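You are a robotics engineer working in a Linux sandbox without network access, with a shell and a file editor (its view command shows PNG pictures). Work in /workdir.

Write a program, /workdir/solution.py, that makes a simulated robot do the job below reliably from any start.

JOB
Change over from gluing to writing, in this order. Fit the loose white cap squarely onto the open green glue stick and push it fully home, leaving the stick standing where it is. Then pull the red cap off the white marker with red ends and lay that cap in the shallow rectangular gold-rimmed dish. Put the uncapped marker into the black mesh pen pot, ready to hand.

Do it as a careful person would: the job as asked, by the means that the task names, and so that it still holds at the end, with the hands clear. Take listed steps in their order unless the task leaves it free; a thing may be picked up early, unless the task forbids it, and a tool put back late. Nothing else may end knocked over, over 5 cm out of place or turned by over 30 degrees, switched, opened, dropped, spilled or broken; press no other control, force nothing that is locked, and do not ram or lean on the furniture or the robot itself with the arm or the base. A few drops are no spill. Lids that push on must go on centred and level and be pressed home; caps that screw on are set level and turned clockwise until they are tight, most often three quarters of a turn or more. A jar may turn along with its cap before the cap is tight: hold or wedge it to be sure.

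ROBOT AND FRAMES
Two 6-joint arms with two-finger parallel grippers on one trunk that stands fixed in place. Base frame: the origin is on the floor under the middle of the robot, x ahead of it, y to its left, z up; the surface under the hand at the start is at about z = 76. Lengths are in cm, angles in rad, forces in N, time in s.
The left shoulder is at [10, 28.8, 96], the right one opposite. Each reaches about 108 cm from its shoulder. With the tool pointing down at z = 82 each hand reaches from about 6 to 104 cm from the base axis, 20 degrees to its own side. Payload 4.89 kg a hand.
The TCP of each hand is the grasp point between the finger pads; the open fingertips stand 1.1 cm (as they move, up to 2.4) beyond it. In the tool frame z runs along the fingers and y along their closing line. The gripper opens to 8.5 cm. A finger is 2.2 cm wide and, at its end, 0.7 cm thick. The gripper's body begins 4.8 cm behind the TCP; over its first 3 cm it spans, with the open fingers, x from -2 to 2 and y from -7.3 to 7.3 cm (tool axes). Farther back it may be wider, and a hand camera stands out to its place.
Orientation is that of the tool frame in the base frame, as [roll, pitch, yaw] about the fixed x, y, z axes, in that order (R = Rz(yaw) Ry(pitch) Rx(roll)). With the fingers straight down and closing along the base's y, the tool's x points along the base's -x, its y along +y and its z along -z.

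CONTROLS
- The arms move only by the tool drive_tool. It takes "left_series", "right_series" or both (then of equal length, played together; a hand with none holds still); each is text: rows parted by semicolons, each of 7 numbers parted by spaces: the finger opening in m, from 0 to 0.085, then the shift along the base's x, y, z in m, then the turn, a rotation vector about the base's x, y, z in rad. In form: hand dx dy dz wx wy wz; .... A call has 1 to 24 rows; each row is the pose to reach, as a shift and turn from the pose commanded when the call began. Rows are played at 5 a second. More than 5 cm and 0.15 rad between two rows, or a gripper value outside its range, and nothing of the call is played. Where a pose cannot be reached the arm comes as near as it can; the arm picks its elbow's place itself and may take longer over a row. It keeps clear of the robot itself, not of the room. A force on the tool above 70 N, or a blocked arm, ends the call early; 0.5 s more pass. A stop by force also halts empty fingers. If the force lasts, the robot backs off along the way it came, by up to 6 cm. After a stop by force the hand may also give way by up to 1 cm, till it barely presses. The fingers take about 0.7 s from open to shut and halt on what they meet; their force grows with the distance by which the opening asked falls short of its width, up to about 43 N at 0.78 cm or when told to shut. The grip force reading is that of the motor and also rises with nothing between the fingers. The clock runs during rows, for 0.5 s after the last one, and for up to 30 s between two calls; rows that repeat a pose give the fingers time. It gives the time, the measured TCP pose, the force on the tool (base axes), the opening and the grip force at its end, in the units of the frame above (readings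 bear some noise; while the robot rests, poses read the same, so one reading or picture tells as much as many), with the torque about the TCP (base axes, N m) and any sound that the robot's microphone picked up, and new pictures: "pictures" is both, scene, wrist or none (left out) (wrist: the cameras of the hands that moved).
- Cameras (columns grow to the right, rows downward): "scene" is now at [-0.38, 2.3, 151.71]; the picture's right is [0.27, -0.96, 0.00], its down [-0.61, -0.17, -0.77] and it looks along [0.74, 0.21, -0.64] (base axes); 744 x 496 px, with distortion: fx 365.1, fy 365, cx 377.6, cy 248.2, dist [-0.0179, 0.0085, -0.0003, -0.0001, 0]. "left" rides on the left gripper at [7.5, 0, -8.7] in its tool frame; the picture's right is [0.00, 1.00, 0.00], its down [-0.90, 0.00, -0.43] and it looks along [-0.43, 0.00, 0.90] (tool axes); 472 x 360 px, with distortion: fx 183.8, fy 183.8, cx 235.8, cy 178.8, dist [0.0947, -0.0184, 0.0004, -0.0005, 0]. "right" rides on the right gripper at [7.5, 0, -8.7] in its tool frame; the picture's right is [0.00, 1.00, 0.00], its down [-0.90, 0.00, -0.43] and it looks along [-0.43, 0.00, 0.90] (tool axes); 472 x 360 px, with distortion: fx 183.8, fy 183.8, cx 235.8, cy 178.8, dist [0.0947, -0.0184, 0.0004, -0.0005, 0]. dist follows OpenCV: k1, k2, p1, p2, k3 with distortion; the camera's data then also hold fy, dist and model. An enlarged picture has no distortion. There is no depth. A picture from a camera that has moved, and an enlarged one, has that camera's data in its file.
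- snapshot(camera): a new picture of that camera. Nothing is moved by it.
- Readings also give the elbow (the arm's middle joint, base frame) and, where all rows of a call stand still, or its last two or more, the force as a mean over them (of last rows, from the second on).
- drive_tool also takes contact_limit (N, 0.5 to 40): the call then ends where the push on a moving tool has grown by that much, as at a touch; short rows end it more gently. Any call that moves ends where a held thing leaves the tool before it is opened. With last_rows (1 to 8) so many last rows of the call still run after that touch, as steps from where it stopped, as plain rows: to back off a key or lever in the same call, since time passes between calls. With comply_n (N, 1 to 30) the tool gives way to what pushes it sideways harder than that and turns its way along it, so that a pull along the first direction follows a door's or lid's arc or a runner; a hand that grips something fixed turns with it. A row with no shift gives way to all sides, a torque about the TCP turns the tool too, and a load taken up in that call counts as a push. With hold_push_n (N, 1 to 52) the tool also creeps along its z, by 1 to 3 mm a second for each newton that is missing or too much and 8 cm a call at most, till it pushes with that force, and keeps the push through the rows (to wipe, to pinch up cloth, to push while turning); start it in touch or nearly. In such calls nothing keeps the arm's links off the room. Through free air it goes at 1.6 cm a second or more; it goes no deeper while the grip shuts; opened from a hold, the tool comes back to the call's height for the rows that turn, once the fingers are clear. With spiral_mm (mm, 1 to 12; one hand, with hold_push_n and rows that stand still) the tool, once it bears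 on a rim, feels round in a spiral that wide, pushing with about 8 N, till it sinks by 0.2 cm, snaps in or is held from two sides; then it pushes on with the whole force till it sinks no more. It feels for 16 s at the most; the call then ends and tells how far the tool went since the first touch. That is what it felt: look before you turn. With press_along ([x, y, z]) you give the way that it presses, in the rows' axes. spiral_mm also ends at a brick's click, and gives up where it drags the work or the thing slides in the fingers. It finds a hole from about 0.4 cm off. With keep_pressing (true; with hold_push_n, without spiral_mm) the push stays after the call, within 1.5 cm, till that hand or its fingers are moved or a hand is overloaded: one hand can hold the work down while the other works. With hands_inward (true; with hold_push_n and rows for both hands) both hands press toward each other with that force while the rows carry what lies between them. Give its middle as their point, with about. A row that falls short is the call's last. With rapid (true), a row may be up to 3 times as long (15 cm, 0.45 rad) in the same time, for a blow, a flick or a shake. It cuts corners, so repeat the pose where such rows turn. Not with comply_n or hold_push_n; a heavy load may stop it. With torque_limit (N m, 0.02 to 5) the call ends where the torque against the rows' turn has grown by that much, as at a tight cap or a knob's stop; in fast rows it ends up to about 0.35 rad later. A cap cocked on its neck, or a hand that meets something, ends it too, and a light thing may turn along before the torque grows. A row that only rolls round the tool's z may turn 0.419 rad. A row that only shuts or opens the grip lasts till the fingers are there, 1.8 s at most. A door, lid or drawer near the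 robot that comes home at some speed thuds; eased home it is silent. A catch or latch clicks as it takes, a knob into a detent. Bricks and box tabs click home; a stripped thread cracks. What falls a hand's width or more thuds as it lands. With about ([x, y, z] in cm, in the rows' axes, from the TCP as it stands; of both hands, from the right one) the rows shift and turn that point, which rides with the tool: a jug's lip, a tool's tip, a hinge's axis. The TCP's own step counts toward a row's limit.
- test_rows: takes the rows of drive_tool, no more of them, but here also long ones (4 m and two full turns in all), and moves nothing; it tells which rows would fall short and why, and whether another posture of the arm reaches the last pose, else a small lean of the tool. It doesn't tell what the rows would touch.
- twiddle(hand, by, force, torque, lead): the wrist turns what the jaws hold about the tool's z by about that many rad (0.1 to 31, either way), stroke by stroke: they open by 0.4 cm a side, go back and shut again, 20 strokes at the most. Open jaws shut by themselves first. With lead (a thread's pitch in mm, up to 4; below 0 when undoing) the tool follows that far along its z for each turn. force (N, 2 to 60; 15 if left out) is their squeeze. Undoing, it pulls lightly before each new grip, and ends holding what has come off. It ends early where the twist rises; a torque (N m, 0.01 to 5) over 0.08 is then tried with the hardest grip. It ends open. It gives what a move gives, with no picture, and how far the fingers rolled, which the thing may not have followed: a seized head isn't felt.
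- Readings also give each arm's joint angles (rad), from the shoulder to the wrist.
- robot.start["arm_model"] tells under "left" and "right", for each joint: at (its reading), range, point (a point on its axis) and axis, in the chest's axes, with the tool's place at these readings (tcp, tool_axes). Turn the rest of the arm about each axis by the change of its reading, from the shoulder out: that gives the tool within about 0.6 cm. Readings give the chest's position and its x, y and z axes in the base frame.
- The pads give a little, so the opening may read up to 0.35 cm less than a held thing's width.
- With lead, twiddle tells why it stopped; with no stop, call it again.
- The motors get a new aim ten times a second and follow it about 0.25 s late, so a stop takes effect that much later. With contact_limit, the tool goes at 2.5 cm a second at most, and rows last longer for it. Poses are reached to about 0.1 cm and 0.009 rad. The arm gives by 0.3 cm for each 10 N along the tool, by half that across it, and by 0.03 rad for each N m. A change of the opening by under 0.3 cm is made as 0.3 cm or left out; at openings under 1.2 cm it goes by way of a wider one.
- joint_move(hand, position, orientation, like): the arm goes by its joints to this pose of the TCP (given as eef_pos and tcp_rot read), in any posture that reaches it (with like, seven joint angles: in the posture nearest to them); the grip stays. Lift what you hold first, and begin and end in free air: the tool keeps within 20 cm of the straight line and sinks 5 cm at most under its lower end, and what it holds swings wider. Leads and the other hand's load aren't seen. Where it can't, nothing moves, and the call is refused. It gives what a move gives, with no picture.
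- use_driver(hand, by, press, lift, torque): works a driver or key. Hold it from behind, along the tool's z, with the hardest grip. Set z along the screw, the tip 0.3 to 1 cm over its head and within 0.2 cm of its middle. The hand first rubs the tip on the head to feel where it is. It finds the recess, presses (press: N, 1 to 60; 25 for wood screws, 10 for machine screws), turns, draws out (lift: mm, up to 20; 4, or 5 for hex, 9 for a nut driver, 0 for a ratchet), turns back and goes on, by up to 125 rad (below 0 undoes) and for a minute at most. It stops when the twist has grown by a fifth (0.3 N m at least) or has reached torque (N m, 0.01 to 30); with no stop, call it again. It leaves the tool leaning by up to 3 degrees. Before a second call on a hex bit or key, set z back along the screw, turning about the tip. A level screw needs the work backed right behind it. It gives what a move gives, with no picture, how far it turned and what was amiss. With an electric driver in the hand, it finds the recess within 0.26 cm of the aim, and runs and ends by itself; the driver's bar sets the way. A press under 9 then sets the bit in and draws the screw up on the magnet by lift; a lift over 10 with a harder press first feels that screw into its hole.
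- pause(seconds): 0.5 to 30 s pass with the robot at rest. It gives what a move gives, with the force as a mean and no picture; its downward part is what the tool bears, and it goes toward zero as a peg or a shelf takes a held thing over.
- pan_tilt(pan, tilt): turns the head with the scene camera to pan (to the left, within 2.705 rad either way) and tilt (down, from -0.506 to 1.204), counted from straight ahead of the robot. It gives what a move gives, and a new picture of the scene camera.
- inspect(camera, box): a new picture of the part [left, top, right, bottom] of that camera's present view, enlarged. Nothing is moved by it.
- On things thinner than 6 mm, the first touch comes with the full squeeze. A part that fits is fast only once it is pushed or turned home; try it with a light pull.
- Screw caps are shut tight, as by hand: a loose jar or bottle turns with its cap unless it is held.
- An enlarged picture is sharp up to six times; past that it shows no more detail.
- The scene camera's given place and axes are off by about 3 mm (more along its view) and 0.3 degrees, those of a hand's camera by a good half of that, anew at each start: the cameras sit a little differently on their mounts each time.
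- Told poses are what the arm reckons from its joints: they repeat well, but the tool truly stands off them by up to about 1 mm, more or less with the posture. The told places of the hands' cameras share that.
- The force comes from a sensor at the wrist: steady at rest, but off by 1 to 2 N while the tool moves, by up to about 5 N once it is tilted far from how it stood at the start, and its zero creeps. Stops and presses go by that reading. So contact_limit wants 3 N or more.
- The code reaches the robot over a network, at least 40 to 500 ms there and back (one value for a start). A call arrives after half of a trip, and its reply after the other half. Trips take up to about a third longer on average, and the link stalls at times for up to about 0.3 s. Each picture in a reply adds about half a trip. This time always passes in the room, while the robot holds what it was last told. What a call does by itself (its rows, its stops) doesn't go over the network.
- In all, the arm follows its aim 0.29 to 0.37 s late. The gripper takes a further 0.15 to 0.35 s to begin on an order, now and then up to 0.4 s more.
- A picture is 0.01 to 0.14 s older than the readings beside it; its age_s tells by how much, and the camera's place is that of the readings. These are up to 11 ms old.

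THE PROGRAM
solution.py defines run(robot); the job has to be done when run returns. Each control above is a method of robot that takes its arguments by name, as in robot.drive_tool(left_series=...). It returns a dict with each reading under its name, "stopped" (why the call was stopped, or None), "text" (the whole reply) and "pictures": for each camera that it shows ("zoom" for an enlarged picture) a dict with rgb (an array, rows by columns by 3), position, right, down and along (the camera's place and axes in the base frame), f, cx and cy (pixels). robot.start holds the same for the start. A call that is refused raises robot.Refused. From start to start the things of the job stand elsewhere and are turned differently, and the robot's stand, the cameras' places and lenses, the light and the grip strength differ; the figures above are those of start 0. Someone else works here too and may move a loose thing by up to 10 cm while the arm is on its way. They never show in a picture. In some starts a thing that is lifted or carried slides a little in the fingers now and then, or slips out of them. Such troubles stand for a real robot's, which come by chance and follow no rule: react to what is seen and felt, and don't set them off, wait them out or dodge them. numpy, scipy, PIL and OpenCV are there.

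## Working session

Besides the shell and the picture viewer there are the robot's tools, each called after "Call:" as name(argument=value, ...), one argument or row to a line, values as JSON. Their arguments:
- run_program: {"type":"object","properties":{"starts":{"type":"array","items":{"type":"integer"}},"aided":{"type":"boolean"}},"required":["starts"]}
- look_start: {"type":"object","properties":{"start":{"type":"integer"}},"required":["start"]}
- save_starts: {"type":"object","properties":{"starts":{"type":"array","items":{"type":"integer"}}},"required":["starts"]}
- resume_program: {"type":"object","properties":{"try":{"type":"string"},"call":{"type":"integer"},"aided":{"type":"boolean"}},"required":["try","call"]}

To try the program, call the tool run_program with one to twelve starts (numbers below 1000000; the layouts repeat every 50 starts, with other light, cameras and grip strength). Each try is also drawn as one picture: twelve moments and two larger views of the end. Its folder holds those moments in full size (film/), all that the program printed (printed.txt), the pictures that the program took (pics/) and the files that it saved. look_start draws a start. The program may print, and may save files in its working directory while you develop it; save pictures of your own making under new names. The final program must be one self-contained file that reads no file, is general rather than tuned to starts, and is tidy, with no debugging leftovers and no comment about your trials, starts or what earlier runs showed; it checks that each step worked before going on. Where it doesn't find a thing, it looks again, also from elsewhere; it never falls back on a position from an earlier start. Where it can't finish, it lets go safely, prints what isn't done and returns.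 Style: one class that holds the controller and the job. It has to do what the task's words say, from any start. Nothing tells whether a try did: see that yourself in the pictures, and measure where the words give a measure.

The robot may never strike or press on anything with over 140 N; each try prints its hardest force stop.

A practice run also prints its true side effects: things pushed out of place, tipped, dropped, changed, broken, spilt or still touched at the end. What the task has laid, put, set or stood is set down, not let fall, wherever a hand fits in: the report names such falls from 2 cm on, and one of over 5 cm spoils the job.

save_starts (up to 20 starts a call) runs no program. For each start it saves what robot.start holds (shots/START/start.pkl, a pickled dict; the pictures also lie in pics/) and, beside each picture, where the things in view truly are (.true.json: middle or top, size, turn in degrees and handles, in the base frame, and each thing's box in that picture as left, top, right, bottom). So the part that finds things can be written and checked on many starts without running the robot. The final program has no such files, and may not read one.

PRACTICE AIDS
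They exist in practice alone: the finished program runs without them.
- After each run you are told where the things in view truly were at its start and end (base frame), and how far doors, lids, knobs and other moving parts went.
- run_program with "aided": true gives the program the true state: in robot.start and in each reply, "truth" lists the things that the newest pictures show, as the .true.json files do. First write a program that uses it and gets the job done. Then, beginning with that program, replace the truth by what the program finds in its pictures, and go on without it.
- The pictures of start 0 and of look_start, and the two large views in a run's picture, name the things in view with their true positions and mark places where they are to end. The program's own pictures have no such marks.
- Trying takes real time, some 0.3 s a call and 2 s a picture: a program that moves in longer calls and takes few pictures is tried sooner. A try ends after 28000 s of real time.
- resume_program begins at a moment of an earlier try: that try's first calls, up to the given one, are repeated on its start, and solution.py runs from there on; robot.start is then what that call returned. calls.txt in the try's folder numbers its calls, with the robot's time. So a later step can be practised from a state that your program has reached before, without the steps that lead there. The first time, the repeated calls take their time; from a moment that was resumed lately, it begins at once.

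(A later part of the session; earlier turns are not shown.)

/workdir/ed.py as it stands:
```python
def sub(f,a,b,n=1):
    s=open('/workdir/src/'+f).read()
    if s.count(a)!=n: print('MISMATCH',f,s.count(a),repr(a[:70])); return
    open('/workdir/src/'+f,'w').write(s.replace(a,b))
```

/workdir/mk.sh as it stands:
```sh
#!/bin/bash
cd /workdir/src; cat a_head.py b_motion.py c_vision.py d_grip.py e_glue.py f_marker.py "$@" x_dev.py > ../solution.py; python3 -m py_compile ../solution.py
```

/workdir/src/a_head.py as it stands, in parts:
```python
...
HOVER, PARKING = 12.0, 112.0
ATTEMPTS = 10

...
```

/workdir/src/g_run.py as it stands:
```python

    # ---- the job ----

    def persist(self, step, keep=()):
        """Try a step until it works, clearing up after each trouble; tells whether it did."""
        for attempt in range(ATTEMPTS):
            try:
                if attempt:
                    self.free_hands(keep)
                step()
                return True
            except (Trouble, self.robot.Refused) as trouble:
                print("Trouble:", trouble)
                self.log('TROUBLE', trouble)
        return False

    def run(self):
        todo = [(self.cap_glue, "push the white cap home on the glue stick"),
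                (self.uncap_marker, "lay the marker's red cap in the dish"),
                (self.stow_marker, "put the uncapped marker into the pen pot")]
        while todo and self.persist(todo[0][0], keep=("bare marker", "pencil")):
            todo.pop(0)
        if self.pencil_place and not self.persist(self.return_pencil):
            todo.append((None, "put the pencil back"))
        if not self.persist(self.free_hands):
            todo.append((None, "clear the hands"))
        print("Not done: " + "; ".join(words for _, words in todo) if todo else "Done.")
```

```bash
cd /workdir && sed -n 250,470p src/f_marker.py; cat src/x_dev.py
```

```text
                    best = lane, merit
        return best

    def choose_carrier(self):
        """The rod, the hand and the grip on the rod's tail that bring the cap into the dish; the marker if it will do."""
        for name, bites in ("bare marker", (0.6, 1.2, 1.8)), ("pencil", (1.2, 1.8)):
            offers = [(self.lane(hand, name, inverse(self.tail_grip(bite, dip)))[1] + 0.2 * (bite - dip), hand, bite, dip)
                      for hand in HANDS for bite in bites for dip in (0.35, 0.45, 0.55)]
            merit, hand, bite, dip = max(offers)
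            self.log('hold', max(offers))
            if np.isfinite(merit):
                return name, hand, self.tail_grip(bite, dip)
        raise Trouble("the dish is out of reach")

    def glide(self, lane, *places, step=0.5):
        """Lead the nib through these places (depth, height, aside) of a lane."""
        angles = [self.joints(lane.hand)] + [self.reach(lane, *place)[0] for place in places]
        passed = [q for a, b in zip(angles, angles[1:]) for q in np.linspace(a, b, 6)[1:]]
        self.log('glide room %.1f' % self.lane_room(lane, passed)) if self.lane_room(lane, passed) < 0.6 else 0
        if self.lane_room(lane, passed) < -0.3:
            raise Trouble("the %s arm has no room at the dish" % lane.hand)
        self.play({lane.hand: [pose for a, b in zip(angles, angles[1:]) for pose in self.arc(lane.hand, a, b, step)]})

    def inset(self, point):
        """How far a point is inside of the dish's outer edge, seen from above."""
        centre, axes = self.things["dish"]
        beyond = np.abs((point - centre) @ axes[:, :2]) - DISH_HALF + DISH_CORNER
        return DISH_CORNER - np.linalg.norm(np.maximum(beyond, 0)) - min(beyond.max(), 0)

    def best_lane(self, hand):
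        lane, _ = self.lane(hand, *self.held[hand])
        if lane is None:
            raise Trouble("the dish is out of reach")
        return lane

    def approach_dish(self, hand):
        """Carry the marker, level so that the cap stays on, to a place from which the camera sees the dish."""
        lane = self.best_lane(hand)
        for height in range(84, 102, 2):
            q = self.reach(lane, -2, height, 2, level=True)[0]
            if self.clearance(self.arm_spheres(hand, q), floor=CLUTTER) > 2:
                break
        self.log('hover', height)
        self.travel(hand, *self.chain(hand, q)[:2], step=3.0, swivel=0.1)
        return lane

    def carries_cap(self, hand):
        """Whether the cap hangs on the held rod: then the red near its point is wider than the rod itself."""
        rod = self.in_hand(hand)
        middle = self.nib(self.held[hand][0], rod) - 1.0 * rod[1][:, 2]
        picture = self.look(hand, middle + 3 * RING)
        self.keep('nose', items=[('bare marker', self.in_hand(hand))])
        across, up, _ = frame(middle - picture["position"], self.pose(hand)[1][:, 1]).T
        lines = [project(picture, middle + height * up + np.outer(steps(0.1, 14), across)) for height in steps(0.1, 10)]
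        widths = [0.1 * np.sum(self.pixels(picture["colours"]["red"], line) > 0) for line in lines]
        self.log('nose %.2f' % np.percentile(widths, 70))
        return np.percentile(widths, 70) > 1.1

    def strip_cap(self, lane, lower):
        """Rest the cap in the dish and draw the nose out of it."""
        depth = self.reach(lane, DEEP, self.stripping_height(lane, 0))[1]
        self.log('lane', np.degrees(lane.slope), depth, lane.entry, lane.nib)
        self.glide(lane, (-1, 84), (depth, 84), step=1.0)
        if self.confirm("dish", lane.hand) > 1.0:
            raise Trouble("the dish has moved")
        self.glide(lane, (depth, 80.5), step=1.0)
        self.dev_state(lane, 'over')
        self.glide(lane, *[(at, self.stripping_height(lane, at) - lower) for at in (depth, -1)], (-1.5, 81))
        self.dev_state(lane, 'stripped')
        self.glide(lane, (-1, 83.5, VIEWS[0]), step=1.5)

    def view_dish(self, hand, points):
        """A picture in which the held marker and the dish's near wall count neither for nor against the cap."""
        picture, (centre, axes) = self.look(hand, points), self.things["dish"]
        red = picture["colours"]["red"]
        least = np.full_like(red, -1)
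        for rim, value in (np.vstack([dish_rim(0.1), dish_rim() - 1.5 * Z]), 0), (dish_rim(-0.5), -1):
            self.paint(least, project(picture, centre + rim @ axes.T), value)
        np.maximum(red, least, out=red)
        (tail, axes), rod = self.in_hand(hand), drum("red", 0, KINDS[self.held[hand][0]].length + 1, 0.75)
        self.paint(red, project(picture, tail + rod.outline @ axes.T), 0)
        return picture

    def see_cap(self, lane):
        """The cap's pose in or at the dish, from two pictures."""
        spot = lane.entry + 2.5 * lane.way
        for height, span in ((83.5, 6), (87, 11)):
            pictures = []
            for aside in VIEWS:
                self.glide(lane, (-1, height, aside), step=1.5)
                self.confirm("dish", lane.hand)
                pictures.append(self.view_dish(lane.hand, spot + span * RING))
            zone, eye = np.add.outer(spot[:2], [-span - 1, span + 1]).ravel(), pictures[0]["position"]
            fits = [self.fit("cap", compose((p + rise * unit(eye - p), R), end), pictures, (X, Y, Z), (Z, R[:, 1]))
                    for p, R in self.candidates("cap", pictures[0], zone, (), 2) for rise in (0.0, 0.8, 1.8)
                    for end in (ORIGIN, (CAP_L * Z, frame(-Z, X)))]
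            self.keep_pair(pictures, lane)
            fits = [fit for fit in fits if fit[1] > KINDS["cap"].least_match]
            if fits:
                self.dev_cap(max(fits, key=lambda fit: fit[2]))
                return max(fits, key=lambda fit: fit[2])[0]
        self.cap_loose = True
        raise Trouble("the red cap is not to be seen at the dish")

    def nudge_cap(self, lane, lip, way, higher):
        """Put the nib on the lower lip of the leaning cap's mouth and walk that over the rim."""
        ahead, across, low = heading(azimuth(way)), INWARD[lane.hand] * np.cross(Z, lane.way), DISH_RIM + 0.3
        drop = max(0.0, lip[2] - low)
        end = at_height(lip + (1.8 * drop + 1.3) * ahead, low)
        points = np.array([lip - 0.9 * way, lip, at_height(lip + 1.8 * drop * ahead, low), end]) - lane.entry
        places = [(point @ lane.way, DISH_RIM + point[2] + higher, point @ across) for point in points]
        depth, aside = self.reach(lane, *places[-1])[1], places[-1][2]
        self.glide(lane, (places[0][0], 82, places[0][2]), places[0], step=1.0)
        self.dev_state(lane, 'before')
        self.glide(lane, *places[1:], step=0.25)
        self.dev_state(lane, 'pushed')
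        self.glide(lane, (depth, low + 0.35, aside), (places[0][0] - 0.3, low + 0.9, places[0][2]), (-1.5, 82))
        self.dev_state(lane, 'after')

    def lay_cap(self, hand):
        """Leave the cap in the dish, and see to it that it lies there and does not lean on the rim."""
        lane = self.approach_dish(hand)
        for lower in (0, 0.15, 0.3):
            if not self.pencil_place:
                self.check_marker(hand)
            if not self.carries_cap(hand):
                break
            self.confirm("dish", hand)
            lane = self.best_lane(hand)
            self.strip_cap(lane, lower)
        for higher in (0, -0.1, 0.15, -0.2, None):
            mouth, axes = self.see_cap(lane)
            lip = mouth - (CAP_BORE - 0.12) * frame(axes[:, 2], Z)[:, 0]
            self.log('lip', lip, self.inset(lip))
            if lip[2] < DISH_RIM - 0.2 or not -1.0 < self.inset(lip) < 1.3 or higher is None:
                break
            self.check_marker(hand, slack=0.0)
            self.nudge_cap(lane._replace(nib=self.nib(*self.held[hand])), lip, axes[:, 2], higher)
        middle = mouth + CAP_L / 2 * axes[:, 2]
        self.log('inset %.2f' % self.inset(middle), middle)
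        if self.inset(middle) < 0.7 or middle[2] > DISH_RIM + 0.7:
            raise Trouble("the red cap is not in the dish")

    def uncap_marker(self):
        if self.marker == "marker":
            self.survey("capped stick", "pot", "dish", "marker")
            for name in ("capped stick", "pot", "dish"):
                self.look_closely(name)
            name, hand, grip = self.carrier = self.choose_carrier()
            self.pencil_place = None
            if name == "pencil":
                self.survey("capped stick", "pot", "dish", "marker", name)
                self.look_closely(name)
                self.pencil_place = self.things[name]
            self.pull_cap(hand, self.take_by_tail("marker", hand, grip))
        if self.pencil_place and not self.cap_loose and "bare marker" in (name for name, _ in self.held.values()):
            self.unload_cap(*self.held)
        if self.cap_loose or not self.held:
            self.fetch_cap()
        self.lay_cap(*self.held)

    # ---- the pen pot ----

    def pot_offers(self, hand):
        """Tool poses that stand the held marker in the pot, clear of its rim."""
        floor, down = self.things["pot"][0] + POT_FLOOR * Z, np.sign(self.held[hand][1][1][2, 2])
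        for slope, way, spin in itertools.product((0.15, 0.32, 0.5), RING[::2], RING[::2]):
            up = unit(Z + slope * way)
            marker = floor - 4.5 * slope * way + (down > 0) * MARKER_L * up, frame(-down * up, spin)
            pose = self.tool_for(hand, marker)
            if self.solve(hand, *pose, 0.25) is not None:
                spheres = self.hand_spheres(hand, *pose, 3.0)
                x, y, z = (spheres[:, :3] - self.things["pot"][0]).T
                gap = np.min(np.hypot(np.hypot(x, y) - POT_R, np.maximum(z - POT_H, 0)) - spheres[:, 3])
                if gap > 0.5:
                    yield hand, pose, max(0, 1.5 - gap) + slope

    def marker_in_pot(self):
        """Whether one of the marker's red ends shows in the pot's mouth."""
        hand = self.look_closely("pot")
        mouth = self.things["pot"][0] + np.vstack([POT_R * RING + POT_H * Z, (POT_R + 1) * RING + MARKER_L * Z])
        picture = self.look(hand, mouth)
        inside = np.zeros(picture["rgb"].shape[:2], np.uint8)
        self.paint(inside, project(picture, mouth), 1)
        self.keep('pot', items=[('pot', self.things['pot'])]); self.log('in pot %.4f' % np.mean(picture["colours"]["red"][inside > 0] > 0.5))
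        return np.mean(picture["colours"]["red"][inside > 0] > 0.5) > 0.004

    def stand_in_pot(self, hand):
        for _ in range(4):
            _, (p, R) = self.best_pose(self.pot_offers(hand), 3.0, ["pot"])
            self.travel(hand, p + HOVER * Z, R)
            if max(self.check_marker(hand), self.confirm("pot", hand)) < 0.6:
                break
        _, (p, R) = self.best_pose(self.pot_offers(hand), 3.0, ["pot"])
        self.travel(hand, p + HOVER * Z, R)
        height = self.feel_down(hand, p, R, 1.5, 0.8)
        self.log('pot floor %.2f' % height, R[:, 2])
        if height > 1.5 or self.confirm("pot", hand) > 1.5:
            raise Trouble("the marker did not go into the pot")
        self.release(hand, 3.0)
        self.shift(hand, HOVER * Z, step=2.0)

    def stow_marker(self):
        if self.pencil_place:
            self.return_pencil()
        if not self.held:
            self.survey("capped stick", "pot")
            if self.marker_in_pot():
                return
            self.survey("capped stick", "pot", self.marker)
            hand = "left" if self.things["pot"][0][1] > 0 else "right"
            self.take_by_tail(self.marker, hand, self.tail_grip(1.5, 0.4))
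            self.withdraw(OTHER[hand])
        (hand,) = self.held
        if not any(self.room_for(hand, pose, 3.0, ["pot"]) for _, pose, _ in self.pot_offers(hand)):
            self.hand_over(hand, hand, self.rod_grip(ORIGIN, 7.7, -0.9, -1, 0.6))
            self.withdraw(hand)
        self.stand_in_pot(*self.held)
        if not self.marker_in_pot():
            raise Trouble("the marker is not in the pot")

# ---- dev ----
import pickle, time
NAMES = {'stick': 'glue stick', 'capped stick': 'glue stick', 'lid': 'glue stick cap', 'marker': 'red marker', 'bare marker': 'red marker',
         'cap': 'red marker cap', 'pot': 'pen pot', 'pencil': 'pencil', 'capped pencil': 'pencil', 'dish': 'gold-rimmed dish'}
MID = {'stick': 4.15, 'capped stick': 4.15, 'lid': 1.35, 'marker': 6.1, 'bare marker': 6.1, 'cap': 1.85, 'pot': 4.9, 'pencil': 8.6, 'capped pencil': 8.6, 'dish': -0.9}
np.set_printoptions(precision=2, suppress=True, linewidth=170)
PASSIVE = False
STATE = None
LOG = open('log.txt', 'w')
class Dev(Job):
    records = []; n = 0; T = {}; quality = 0
    def log(self, *a): print('%3d %4.0f' % (self.n, self.last['time_s']), *a, file=LOG, flush=True)
    def call(self, name, **k):
        self.states[self.n] = self.dump()
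        r = Job.call(self, name, **k); self.n += 1
        if r.get('truth'): self.T = {t['name']: t for t in r['truth']}
        h = [l for l in r['text'].split('\n') if 'heard' in l]
        if r.get('stopped') or h: self.log('   ', (r.get('stopped') or '')[:90], *h)
        return r
    states = {}
    def dump(self):
        slim = lambda p: dict(p, rgb=p['rgb'].shape)
        d = {a: b for a, b in self.__dict__.items() if a not in ('robot', 'last', 'pic', 'T')}
        d['head'] = slim(d['head']); d['mounts'] = {h: slim(m) for h, m in d['mounts'].items()}
        if 'lane_now' in d: d['lane_now'] = tuple(d['lane_now'])
        return pickle.dumps(d)
    def err(self, name, pose):
        t = self.T.get(NAMES[name])
        if t is None: return 'notruth'
        return '%s tilt %s' % (pose[0] + MID[name] * pose[1][:, 2] - t['centre'], t['tilt'])
    def look(self, camera, points=None):
        p = Job.look(self, camera, points); self.pic = p; self.cam = camera
        return p
    def keep(self, tag, **k):
        p = {a: b for a, b in self.pic.items() if a not in ('colours', 'tones')}
        p['rgb'] = cv2.imencode('.png', p['rgb'])[1]
        self.records.append(dict(tag=tag, n=self.n, pic=p, cam=self.cam, grey=self.grey, T=dict(self.T), things=dict(self.things), held=dict(self.held),
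                                 last={k: v for k, v in self.last.items() if 'width' in k}, tools={h: self.pose(h) for h in HANDS}, **k))
    def keep_pair(self, pictures, lane):
        for p in pictures: self.pic = p; self.keep('pair', lane=tuple(lane), red=np.int8(100 * p['colours']['red']))
    def fit(self, *a, **k):
        r = Job.fit(self, *a, **k); self.fitted = r; return r
    def measure(self, name, camera, pose):
        ok = Job.measure(self, name, camera, pose)
        self.log('measure', name, camera, 'q %.2f s %.0f' % self.fitted[1:], 'z', self.fitted[0][1][:, 2], '' if ok else 'REJECT', self.err(name, self.fitted[0]))
        self.keep('measure', name=name, pose=pose)
        return ok
    def take(self, hand, name, pose):
        try: Job.take(self, hand, name, pose)
        finally: self.log('take', hand, name, 'w', self.last[hand + '_width'], 'F', self.last[hand + '_grasp_force'], self.err(name, self.in_hand(hand)) if hand in self.held else '')
    def check_marker(self, hand, **k):
        name, before = self.held[hand][0], self.in_hand(hand)
        d = Job.check_marker(self, hand, **k); p, R = self.held[hand][1]
        self.log('hold', hand, name, 'moved %.2f q %.2f' % (d, min(s[1] for s in self.seen)), '(%.2f %.2f)' % tuple(s[0] for s in self.seen), p, 'ang %.1f' % np.degrees(np.arctan2(R[0, 2], R[2, 2])), 'err', self.err(name, self.in_hand(hand)))
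        self.keep('hold', hand=hand, name=name, before=before, items=[(name, self.in_hand(hand))], hidden=())
        return d
    def check_lid(self, hand, picture):
        before = self.in_hand(hand)
        try: Job.check_lid(self, hand, picture)
        finally:
            self.log('hold', hand, 'lid', 'moved %.2f q %.2f s %.0f' % (np.linalg.norm(self.fitted[0][0] - before[0]), *self.fitted[1:]), 'err', self.err('lid', self.fitted[0]))
            self.keep('hold', hand=hand, name='lid', before=before, items=[('lid', self.fitted[0])])
    def dev_aim(self, hand, lid, stick, a, b):
        self.keep('aim', items=[('lid', lid), ('stick', stick)]); self.log('aim %.2f %.2f' % (a, b), 'lid', self.err('lid', lid), 'stick', self.err('stick', stick), 'off', stick[0] - lid[0])
    def dev_gap(self, holder, tag):
        a = OTHER[holder]; cap, mk = compose(self.in_hand(a), (BARREL_END * Z, np.eye(3))), self.in_hand(holder)
        pic = self.look(a, np.vstack([self.outline('cap', cap), self.outline('cap', (cap[0] - 3 * cap[1][:, 2], cap[1]))]))
        self.keep('gap', items=[('cap', cap), ('bare marker', mk)], holder=holder, told=self.gap(holder))
        t = self.T; d = np.array(t['red marker cap']['centre']) - t['red marker']['centre'] if 'red marker cap' in t and 'red marker' in t else np.zeros(3)
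        self.log('gap', tag, 'told %.2f' % self.gap(holder), 'true %.2f' % (np.linalg.norm(d) - 5.3), 'w', self.last[a + '_width'], self.last[holder + '_width'])
    def dev_state(self, lane, tag, picture=False):
        h = lane.hand; p, R = self.pose(h); nib = p + R @ lane.nib
        if picture:
            self.look(h, np.vstack([at_height(lane.entry, 78) + 2 * X + 4 * RING, nib + 2 * RING])); self.keep('state', what=tag, lane=tuple(lane), items=[('bare marker', self.in_hand(h))])
        d = self.T.get('gold-rimmed dish'); c = self.T.get('red marker cap'); m = self.T.get('red marker')
        f = lambda v: '(%.1f %.1f %.2f)' % (v[0] - d['centre'][0] + 5.6, (v[1] - d['centre'][1]) * INWARD[h] + 7.9, v[2])
        self.log(tag, 'nib', f(nib), 'cap', c and '%s %s %s' % (f(c['centre']), c['tilt'], c['yaw']), 'mk', m and m['tilt'], self.err('bare marker', self.in_hand(h)) if picture else '')
    def travel(self, hand, *a, **k):
        self.slope = []; Job.travel(self, hand, *a, **k)
    def play(self, paths, *a, **k):
        for h, path in paths.items():
            if self.held.get(h, [0])[0] in ('bare marker', 'pencil') and len(path) > 15 and not getattr(self, 'laid', 0):
                s = [-np.degrees(np.arcsin((R @ self.held[h][1][1])[2, 2])) for p, R in path]
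                if max(s) > 20 and max(s) < 50: self.log('slope', min(s), max(s))
        return Job.play(self, paths, *a, **k)
    def lay_cap(self, hand):
        Job.lay_cap(self, hand); self.laid = 1
    def dev_thread(self, hand):
        cap, pen = self.things['cap'], self.in_hand(hand)
        name = self.held[hand][0]; self.look(hand, self.nib(name, pen) + 5 * RING); self.keep('thread', items=[('cap', cap), (name, pen)])
        self.log('thread', 'cap', self.err('cap', cap), 'pencil', self.err(name, pen), self.last[hand + '_wrist_force'])
    def dev_fitted(self, *f): self.fitted = f
    def dev_seen(self, *s): self.seen = getattr(self, 'seen', [s])[-1:] + [s]
    def dev_cap(self, best):
        self.keep('cap', items=[('cap', best[0])]); self.log('cap q %.2f s %.0f' % best[1:], best[0][1][:, 2], self.err('cap', best[0]))
def run(robot):
    if STATE:
        import base64
        j = Dev.__new__(Dev); j.__dict__.update(pickle.loads(base64.b64decode(STATE))); j.robot = robot; j.last = robot.start
        for p in [j.head, *j.mounts.values()]: p['rgb'] = np.zeros(p['rgb'], np.uint8)
        if hasattr(j, 'lane_now'): j.lane_now = Lane(*j.lane_now)
    else: j = Dev(robot)
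    try: j.run()
    except Exception as e:
        import traceback; j.log(traceback.format_exc()); print("EXC", e)
    finally:
        pickle.dump(j.records, open('rec.pkl', 'wb')); j.states[j.n] = j.dump(); pickle.dump(j.states, open('states.pkl', 'wb')); j.log('cpu %.0f' % time.process_time())
```

```bash
cd /workdir && python3 - <<'E'
from ed import sub
sub('a_head.py','ATTEMPTS = 10','ATTEMPTS = 15')
E
./mk.sh g_run.py && cat sm.sh lg.sh
```

```text
#!/bin/bash
# compact summary of dev runs
for r in runs/$1*; do echo -n "== ${r#runs/}: "; python3 - $r <<'P'
import sys,re
out=[]; rej=0
for l in open(sys.argv[1]+'/log.txt'):
    l=l.rstrip(); n=l[:3].strip(); t=re.sub(r' +',' ',l[9:])
    if t.startswith('hold ') and ' moved ' in t:
        m=float(t.split('moved ')[1].split()[0]); q=float(t.split(' q ')[1].split()[0]); e=re.search(r'err \[(.*?)\]',t); e=max(abs(float(x)) for x in e.group(1).split()) if e else 0
        if m>0.3 or e>0.35 or q<0.4: out.append('%s hold %s m%.2f q%.1f e%.1f'%(n,t.split()[2],m,q,e))
    elif t.startswith('measure'):
        e=re.search(r'\] ?(REJECT )?\[(.*?)\]',t); e=max(abs(float(x)) for x in e.group(2).split()) if e else 0
        if 'REJECT' in t: rej+=1
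        if ('REJECT' in t and rej<5) or ('REJECT' not in t and e>(2.5 if 'scene' in t else 0.5)): out.append('%s %s%s e%.1f'%(n,t[8:].split(' z ')[0],' REJ' if 'REJ' in t else '',e))
    elif t.startswith(('TROUBLE','short','glide','slope','top','touch','inset','pot floor')): out.append('%s %s'%(n,t.split(' [')[0][:60]))
    elif t.startswith(('stripped nib','pushed nib')): out.append(t[:4]+t.split('cap')[1].split(' mk')[0].rsplit(' ',1)[0])
    elif t.startswith('lane'): out.append('lane %.0f/%.1f'%tuple(map(float,t.split()[1:3])))
    elif t.startswith('gap'): out.append('gap '+t.split()[5])
    elif t.startswith('hold ('): out.append(t.split(',',1)[1].strip(' )').replace("'",'').replace(',',''))
    elif t.startswith('cap q'): out.append(t[4:10])
    elif t.startswith('in pot'): out.append(t)
    elif 'stopped' in t and 'as much as was asked' not in t and 'left the tool' not in t: out.append('%s %s'%(n,t.strip()[:100]))
    elif 'Error' in l or 'File' in l: out.append(l)
print('; '.join(out)[:900])
P
done
#!/bin/bash
# lg.sh pattern run...
p=$1; shift; for d in "$@"; do for r in runs/${d}*; do echo "== $r"; grep -E "$p" $r/log.txt | cut -c1-200; done; done
```

Call:
run_program(
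  starts=[69,372,383,327,336,356,331,307],
  aided=true,
)

```text
start 69: the program ran to its end; ended at 313 s after 155 calls; force stops 0; side effects: none; picture: runs/061_start69/film.png
truly, at the start (base frame, cm): glue stick middle [59.9, 12.8, 80.1], turned -42.0 degrees; red marker middle [70.1, 9.1, 76.8], turned 0.0 degrees; gold-rimmed dish middle [125.8, 0.7, 77.1], turned -90.0 degrees; pen pot middle [75.6, -39.8, 80.9], turned 80.0 degrees; glue stick cap middle [72.0, 27.0, 77.3], turned -90.0 degrees; red marker cap middle [70.2, 14.4, 76.8], turned 0.0 degrees
truly, at the end (base frame, cm): glue stick middle [59.9, 12.8, 80.1], turned -42.0 degrees; red marker middle [75.8, -39.8, 81.5], turned 8.0 degrees; gold-rimmed dish middle [125.9, 0.7, 77.1], turned -90.0 degrees; pen pot middle [75.6, -39.8, 80.9], turned 80.0 degrees
truly, parts that move: swing-out ruler turns from 0 (shut) to 90 (open) degrees: 0 at the start, 0 to 0 on the way, 0 at the end; trimmer rail turns from 0 (shut) to 100 (open) degrees: -0 at the start, -0 to -0 on the way, -0 at the end; width stop slides from 0 (shut) to 90 (open) mm: 0 at the start, 0 to 0 on the way, 0 at the end
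Trouble: the marker slipped out of the fingers
Done.

start 372: the program ran to its end; ended at 227 s after 121 calls; force stops 0; side effects: none; picture: runs/061_start372/film.png
truly, at the start (base frame, cm): glue stick middle [61.6, 29.6, 80.1], turned -38.0 degrees; red marker middle [70.1, 9.1, 76.8], turned 0.0 degrees; gold-rimmed dish middle [125.8, 0.7, 77.1], turned -90.0 degrees; pen pot middle [64.3, -12.7, 80.9], turned 67.0 degrees; glue stick cap middle [72.0, 27.0, 77.3], turned -90.0 degrees
truly, at the end (base frame, cm): glue stick middle [61.7, 29.6, 80.1], turned -39.0 degrees; red marker middle [64.2, -12.8, 81.5], turned 141.0 degrees; gold-rimmed dish middle [125.8, 0.7, 77.1], turned -90.0 degrees; pen pot middle [64.3, -12.7, 80.9], turned 67.0 degrees
truly, parts that move: swing-out ruler turns from 0 (shut) to 90 (open) degrees: 0 at the start, 0 to 0 on the way, 0 at the end; trimmer rail turns from 0 (shut) to 100 (open) degrees: -0 at the start, -0 to -0 on the way, -0 at the end; width stop slides from 0 (shut) to 90 (open) mm: 0 at the start, 0 to 0 on the way, 0 at the end
Trouble: the bare marker slipped out of the fingers
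Done.

start 383: the program ran to its end; ended at 222 s after 115 calls; force stops 0; side effects: none; picture: runs/061_start383/film.png
truly, at the start (base frame, cm): glue stick middle [61.0, 5.9, 80.1], turned -73.0 degrees; red marker middle [70.1, 4.1, 76.8], turned 0.0 degrees; gold-rimmed dish middle [125.8, -4.3, 77.1], turned -90.0 degrees; pen pot middle [69.3, -32.1, 80.9], turned -5.0 degrees; glue stick cap middle [72.0, 22.0, 77.3], turned -90.0 degrees; red marker cap middle [70.2, 9.4, 76.8], turned 0.0 degrees
truly, at the end (base frame, cm): glue stick middle [61.1, 5.9, 80.1], turned -74.0 degrees; red marker middle [69.2, -33.6, 82.1], turned -154.0 degrees; gold-rimmed dish middle [125.8, -4.3, 77.1], turned -90.0 degrees; pen pot middle [69.3, -32.1, 80.9], turned -5.0 degrees
truly, parts that move: swing-out ruler turns from 0 (shut) to 90 (open) degrees: 0 at the start, 0 to 0 on the way, 0 at the end; trimmer rail turns from 0 (shut) to 100 (open) degrees: -0 at the start, -0 to -0 on the way, -0 at the end; tape runner cover turns from 0 (shut) to 105 (open) degrees: -0 at the start, -0 to -0 on the way, -0 at the end; width stop slides from 0 (shut) to 90 (open) mm: 0 at the start, 0 to 0 on the way, 0 at the end
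Done.

start 327: the program ran to its end; ended at 205 s after 107 calls; force stops 0; side effects: none; picture: runs/061_start327/film.png
truly, at the start (base frame, cm): glue stick middle [67.5, 21.5, 80.1], turned -2.0 degrees; red marker middle [65.1, 9.1, 76.8], turned 0.0 degrees; gold-rimmed dish middle [120.8, 0.7, 77.1], turned -90.0 degrees; pen pot middle [68.4, -32.1, 80.9], turned -81.0 degrees; glue stick cap middle [67.0, 27.0, 77.3], turned -90.0 degrees; red marker cap middle [65.2, 14.4, 76.8], turned 0.0 degrees
truly, at the end (base frame, cm): glue stick middle [67.6, 21.5, 80.1], turned -3.0 degrees; red marker middle [67.5, -31.3, 81.6], turned -139.0 degrees; gold-rimmed dish middle [120.8, 0.7, 77.1], turned -90.0 degrees; pen pot middle [68.4, -32.1, 80.9], turned -81.0 degrees
truly, parts that move: swing-out ruler turns from 0 (shut) to 90 (open) degrees: 0 at the start, 0 to 0 on the way, 0 at the end; trimmer rail turns from 0 (shut) to 100 (open) degrees: -0 at the start, -0 to -0 on the way, -0 at the end; tape runner cover turns from 0 (shut) to 105 (open) degrees: -0 at the start, -0 to -0 on the way, -0 at the end; width stop slides from 0 (shut) to 90 (open) mm: 0 at the start, 0 to 0 on the way, 0 at the end
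Trouble: the bare marker slipped out of the fingers
Done.

start 336: the program ran to its end; ended at 225 s after 111 calls; force stops 0; side effects: none; picture: runs/061_start336/film.png
truly, at the start (base frame, cm): glue stick middle [69.5, 13.3, 80.1], turned -102.0 degrees; red marker middle [65.1, 9.1, 76.8], turned 0.0 degrees; gold-rimmed dish middle [120.8, 0.7, 77.1], turned -90.0 degrees; pen pot middle [79.5, -23.1, 80.9], turned -168.0 degrees; glue stick cap middle [67.0, 27.0, 77.3], turned -90.0 degrees; red marker cap middle [65.2, 14.4, 76.8], turned 0.0 degrees
truly, at the end (base frame, cm): glue stick middle [69.6, 13.3, 80.1], turned -104.0 degrees; red marker middle [77.9, -22.7, 82.2], turned 23.0 degrees; gold-rimmed dish middle [120.8, 0.7, 77.1], turned -90.0 degrees; pen pot middle [79.5, -23.1, 80.9], turned -168.0 degrees
truly, parts that move: swing-out ruler turns from 0 (shut) to 90 (open) degrees: 0 at the start, 0 to 0 on the way, 0 at the end; trimmer rail turns from 0 (shut) to 100 (open) degrees: -0 at the start, -0 to -0 on the way, -0 at the end; tape runner cover turns from 0 (shut) to 105 (open) degrees: -0 at the start, -0 to -0 on the way, -0 at the end; width stop slides from 0 (shut) to 90 (open) mm: 0 at the start, 0 to 0 on the way, 0 at the end
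Done.

start 356: the program ran to its end; ended at 208 s after 109 calls; force stops 0; side effects: none; picture: runs/061_start356/film.png
truly, at the start (base frame, cm): glue stick middle [74.8, -9.4, 80.1], turned -61.0 degrees; red marker middle [70.1, 4.1, 76.8], turned 0.0 degrees; gold-rimmed dish middle [125.8, -4.3, 77.1], turned -90.0 degrees; pen pot middle [60.3, -16.4, 80.9], turned -142.0 degrees; glue stick cap middle [72.0, 22.0, 77.3], turned -90.0 degrees; red marker cap middle [70.2, 9.4, 76.8], turned 0.0 degrees
truly, at the end (base frame, cm): glue stick middle [74.9, -9.4, 80.1], turned -61.0 degrees; red marker middle [60.1, -16.4, 81.5], turned -145.0 degrees; gold-rimmed dish middle [125.8, -4.3, 77.1], turned -90.0 degrees; pen pot middle [60.3, -16.4, 80.9], turned -142.0 degrees
truly, parts that move: swing-out ruler turns from 0 (shut) to 90 (open) degrees: 0 at the start, 0 to 0 on the way, 0 at the end; trimmer rail turns from 0 (shut) to 100 (open) degrees: -0 at the start, -0 to -0 on the way, -0 at the end; tape runner cover turns from 0 (shut) to 105 (open) degrees: -0 at the start, -0 to -0 on the way, -0 at the end; width stop slides from 0 (shut) to 90 (open) mm: 0 at the start, 0 to 0 on the way, 0 at the end
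Done.

start 331: the program ran to its end; ended at 239 s after 108 calls; force stops 0; side effects: none; picture: runs/061_start331/film.png
truly, at the start (base frame, cm): glue stick middle [70.2, 38.4, 80.1], turned -96.0 degrees; red marker middle [65.1, 14.1, 76.8], turned 0.0 degrees; gold-rimmed dish middle [120.8, 5.7, 77.1], turned -90.0 degrees; pen pot middle [63.6, -26.1, 80.9], turned -26.0 degrees; glue stick cap middle [67.0, 32.0, 77.3], turned -90.0 degrees; red marker cap middle [65.2, 19.4, 76.8], turned 0.0 degrees
truly, at the end (base frame, cm): glue stick middle [70.1, 38.4, 80.1], turned -96.0 degrees; red marker middle [63.7, -26.0, 81.5], turned 60.0 degrees; gold-rimmed dish middle [120.8, 5.7, 77.1], turned -90.0 degrees; pen pot middle [63.6, -26.1, 80.9], turned -26.0 degrees
truly, parts that move: swing-out ruler turns from 0 (shut) to 90 (open) degrees: 0 at the start, 0 to 0 on the way, 0 at the end; trimmer rail turns from 0 (shut) to 100 (open) degrees: -0 at the start, -0 to -0 on the way, -0 at the end; tape runner cover turns from 0 (shut) to 105 (open) degrees: -0 at the start, -0 to -0 on the way, -0 at the end; width stop slides from 0 (shut) to 90 (open) mm: 0 at the start, 0 to 0 on the way, 0 at the end
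Done.

start 307: the program ran to its end; ended at 267 s after 111 calls; force stops 0; side effects: none; picture: runs/061_start307/film.png
truly, at the start (base frame, cm): glue stick middle [71.2, 23.8, 80.1], turned -31.0 degrees; red marker middle [65.1, 14.1, 76.8], turned 0.0 degrees; gold-rimmed dish middle [120.8, 5.7, 77.1], turned -90.0 degrees; pen pot middle [87.8, -14.5, 80.9], turned 107.0 degrees; glue stick cap middle [67.0, 32.0, 77.3], turned -90.0 degrees; red marker cap middle [65.2, 19.4, 76.8], turned 0.0 degrees
truly, at the end (base frame, cm): glue stick middle [71.3, 23.8, 80.1], turned -32.0 degrees; red marker middle [86.6, -13.6, 82.1], turned -23.0 degrees; gold-rimmed dish middle [120.8, 5.7, 77.1], turned -90.0 degrees; pen pot middle [87.8, -14.5, 80.9], turned 107.0 degrees
truly, parts that move: swing-out ruler turns from 0 (shut) to 90 (open) degrees: 0 at the start, 0 to 0 on the way, 0 at the end; trimmer rail turns from 0 (shut) to 100 (open) degrees: -0 at the start, -0 to -0 on the way, -0 at the end; blue ink pad lid turns from 0 (shut) to 150 (open) degrees: -0 at the start, -0 to -0 on the way, -0 at the end; width stop slides from 0 (shut) to 90 (open) mm: 0 at the start, 0 to 0 on the way, 0 at the end
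Done.
```

```bash
cd /workdir && ./sm.sh 061
```

```text
== 061_start307: 23 touch 0.12; 33 dish scene q 0.69 s 146 e2.6; left 1.8 0.35; gap 1.14; lane 15/3.5; stri (3.8 3.1 77.40) 90; q 0.84; 92 inset 3.09; 99 pot floor -0.17; in pot 0.0354
== 061_start327: 22 touch 0.06; left 1.8 0.35; gap 1.14; lane 15/3.5; stri (3.4 3.4 77.40) 90; q 0.82; 90 inset 3.42; 92 TROUBLE the bare marker slipped out of the fingers; in pot 0.0250
== 061_start331: 22 touch 0.06; left 1.8 0.35; gap 0.99; lane 15/3.5; stri (2.5 2.9 77.40) 90; q 0.83; 89 inset 2.44; 96 pot floor -0.39; in pot 0.0246
== 061_start336: 23 touch 0.03; 33 dish scene q 0.49 s 16 REJ e12.8; left 1.8 0.35; gap 1.07; lane 15/3.5; stri (2.7 3.3 77.40) 90; q 0.83; 92 inset 2.72; 99 pot floor -0.30; in pot 0.0271
== 061_start356: 9 pot scene q 0.30 s 4 REJ e51.4; 24 touch 0.11; 35 dish scene q 0.42 s -4 REJ e16.9; 36 dish scene q 0.27 s 74 REJ e28.6; 37 dish scene q 0.54 s 28 REJ e16.4; right 0.6 0.35; gap 1.07; lane 12/2.7; stri; q 0.82; 92 inset 2.32; 98 pot floor -0.19; in pot 0.0237
== 061_start372: 9 pot scene q 0.14 s 4 REJ e50.6; 24 touch 0.07; right 0.6 0.35; gap 1.07; lane 11/1.4; stri (1.3 2.1 78.40) 126; q 0.85; push (2.8 2.5 77.80) 100; q 0.73; 101 inset 2.05; 103 hold bare m0.40 q1.0 e0.1; 106 TROUBLE the bare marker slipped out of the fingers; in pot 0.0261
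== 061_start383: 23 touch 0.08; right 0.6 0.45; gap 1.21; lane 16/1.8; stri (2.0 2.6 78.10) 116; q 0.85; push (3.3 2.9 77.80) 100; q 0.82; 98 inset 3.32; 104 pot floor -0.36; in pot 0.0270
== 061_start69: 23 touch 0.08; left 0.6 0.35; 54 TROUBLE the marker slipped out of the fingers; left 0.6 0.35; gap 0.99; lane 11/1.8; stri (1.3 1.6 78.30) 126; q 0.88; 128 glide room 0.5; push (2.7 2.7 77.80) 103; q 0.87; 136 inset 2.30; 143 pot floor -0.10; in pot 0.0270
```

View /workdir/runs/061_start69/film.png

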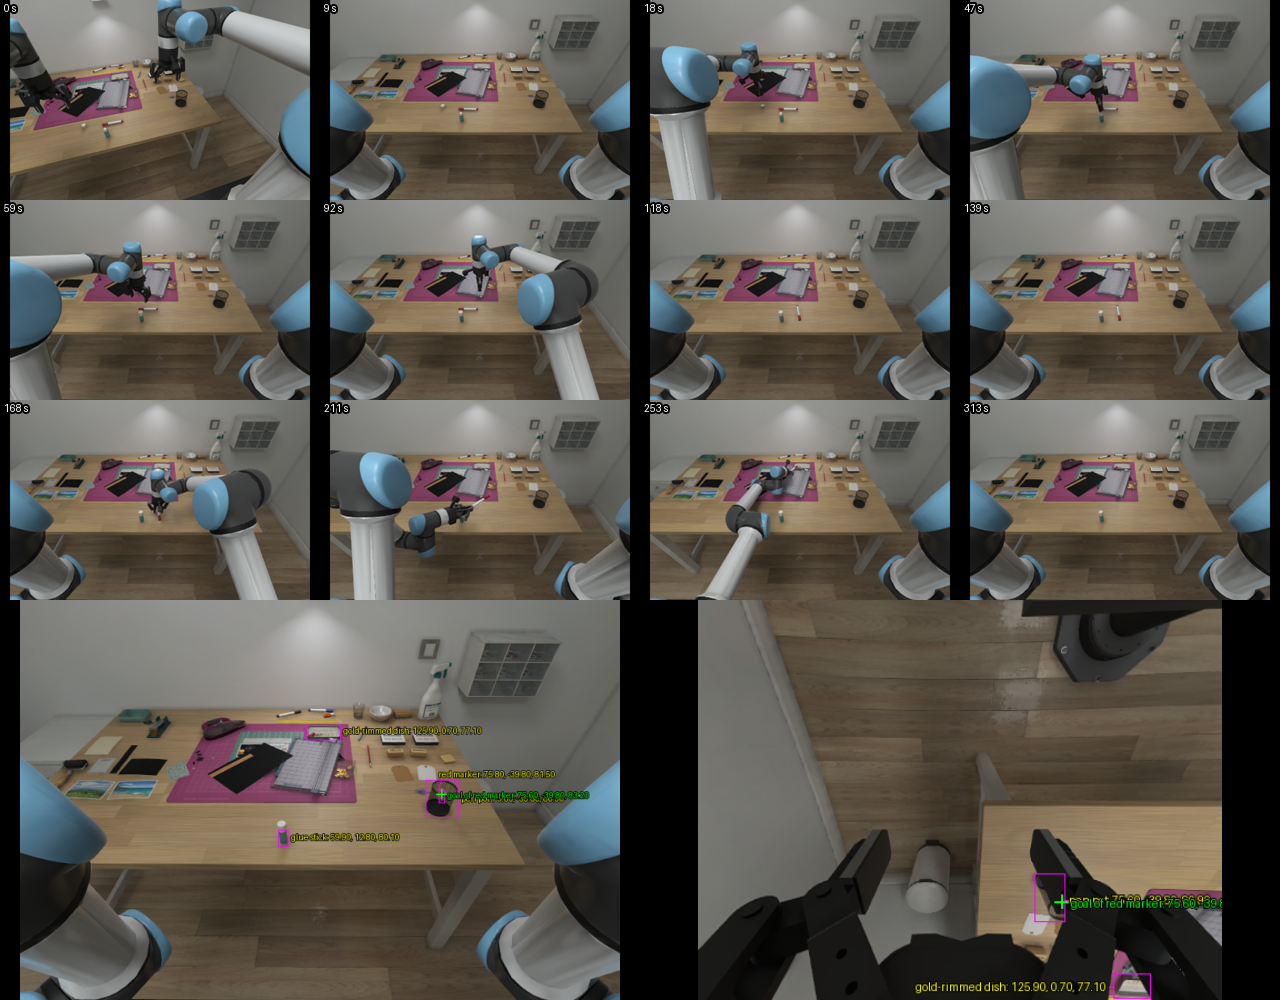

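```bash
cd /workdir && tail -22 runs/061_start327/log.txt | cut -c1-220; echo; tail -16 runs/061_start372/log.txt | cut -c1-220; sed -n '90,96p' runs/061_start327/calls.txt | cut -c1-200;  sed -n '103,110p' runs/061_start372/calls.txt | cut -c1-200; ls runs/061_start327
```

```text
 71  139 hover 88
 74  146 hold left bare marker moved 0.00 q 1.00 (0.05 -0.10) [-0.04  0.    0.73] ang 20.0 err [-0.14  0.06 -0.01] tilt 90
 75  146 nose 1.50
 76  146 measure dish left q 0.73 s 138 z [0. 0. 1.]  [-0.06  0.03  0.  ] tilt 0
 76  146 lane 14.999999999999998 3.5 [115.13   6.42  78.  ] [ 4.13  0.   12.2 ]
 78  150 measure dish left q 0.71 s 147 z [0. 0. 1.]  [-0.04  0.03  0.  ] tilt 0
 79  152 over nib (3.3 3.3 80.56) cap (3.5 3.4 79.90) 122 -176.0 mk 105 
 81  159 stripped nib (-1.5 1.7 81.10) cap (3.4 3.4 77.40) 90 -107.0 mk 105 
 83  161 hold left bare marker moved 0.00 q 1.00 (0.00 -0.10) [-0.04  0.    0.73] ang 20.0 err [-0.07  0.06  0.08] tilt 105
 84  161 nose 0.30
 86  162 measure dish left q 0.66 s 158 z [0. 0. 1.]  [-0.04  0.07  0.  ] tilt 0
 89  165 measure dish left q 0.69 s 151 z [0. 0. 1.]  [-0.09 -0.03  0.  ] tilt 0
 90  165 cap q 0.82 s 252 [ 0.95 -0.31 -0.02] [-0.05 -0.07 -0.19] tilt 90
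 90  165 lip [116.78   5.7   76.78] 1.7142563675905471
 90  165 inset 3.42 [118.53   5.14  77.21]
 92  179     stopped in row 8 (left hand): the held thing left the tool; the commanded pose is now the  heard: thud
 92  179 TROUBLE the bare marker slipped out of the fingers
 99  192 measure capped stick scene q 0.89 s 96 z [0. 0. 1.]  [-0.49  0.24  0.05] tilt 0
100  192 measure pot scene q 0.48 s 82 z [0. 0. 1.]  [-0.29  0.55  0.  ] tilt 0
102  197 measure pot right q 0.30 s 84 z [0. 0. 1.]  [-0.08  0.08  0.  ] tilt 0
103  197 in pot 0.0250
107  205 cpu 18

 94  174 pushed nib (1.7 2.0 78.25) cap (2.8 2.5 77.80) 100 -171.0 mk 101 
 95  179 after nib (-1.1 1.5 81.96) cap None mk 101 
 97  181 measure dish right q 0.63 s 151 z [0. 0. 1.]  [ 0.21 -0.29  0.  ] tilt 0
100  184 measure dish right q 0.63 s 152 z [0. 0. 1.]  [ 0.24 -0.23  0.  ] tilt 0
101  184 cap q 0.73 s 122 [ 0.85  0.52 -0.1 ] notruth
101  184 lip [121.25  -6.33  77.1 ] 0.7119138461362001
101  184 inset 2.05 [122.84  -5.36  77.4 ]
103  193 hold right bare marker moved 0.40 q 1.00 (0.00 -0.40) [0.43 0.   1.83] ang 16.9 err [-0.1   0.   -0.01] tilt 170
104  193 measure pot right q 0.40 s 79 z [0. 0. 1.]  [ 0.12 -0.2   0.  ] tilt 0
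106  200     stopped in row 13 (right hand): the held thing left the tool; the commanded pose is now th
106  200 TROUBLE the bare marker slipped out of the fingers
113  212 measure capped stick scene q 0.95 s 84 z [0. 0. 1.]  [-0.43  0.4   0.05] tilt 0
114  212 measure pot scene q 0.42 s 85 z [0. 0. 1.]  [-0.44  0.51  0.  ] tilt 0
116  217 measure pot right q 0.30 s 83 z [0. 0. 1.]  [-0.1  -0.03  0.  ] tilt 0
117  217 in pot 0.0261
121  227 cpu 23
90 165.7 s inspect
91 176.7 s drive_tool
92 178.9 s drive_tool
93 180.2 s drive_tool
94 182.0 s drive_tool
95 187.5 s drive_tool
96 190.1 s drive_tool
103 192.9 s inspect
104 193.0 s inspect
105 194.9 s drive_tool
106 200.1 s drive_tool
107 201.6 s drive_tool
108 202.9 s drive_tool
109 204.8 s drive_tool
110 209.0 s drive_tool
calls.txt
film
film.png
log.txt
pics
printed.txt
rec.pkl
solution.py
states.pkl
```

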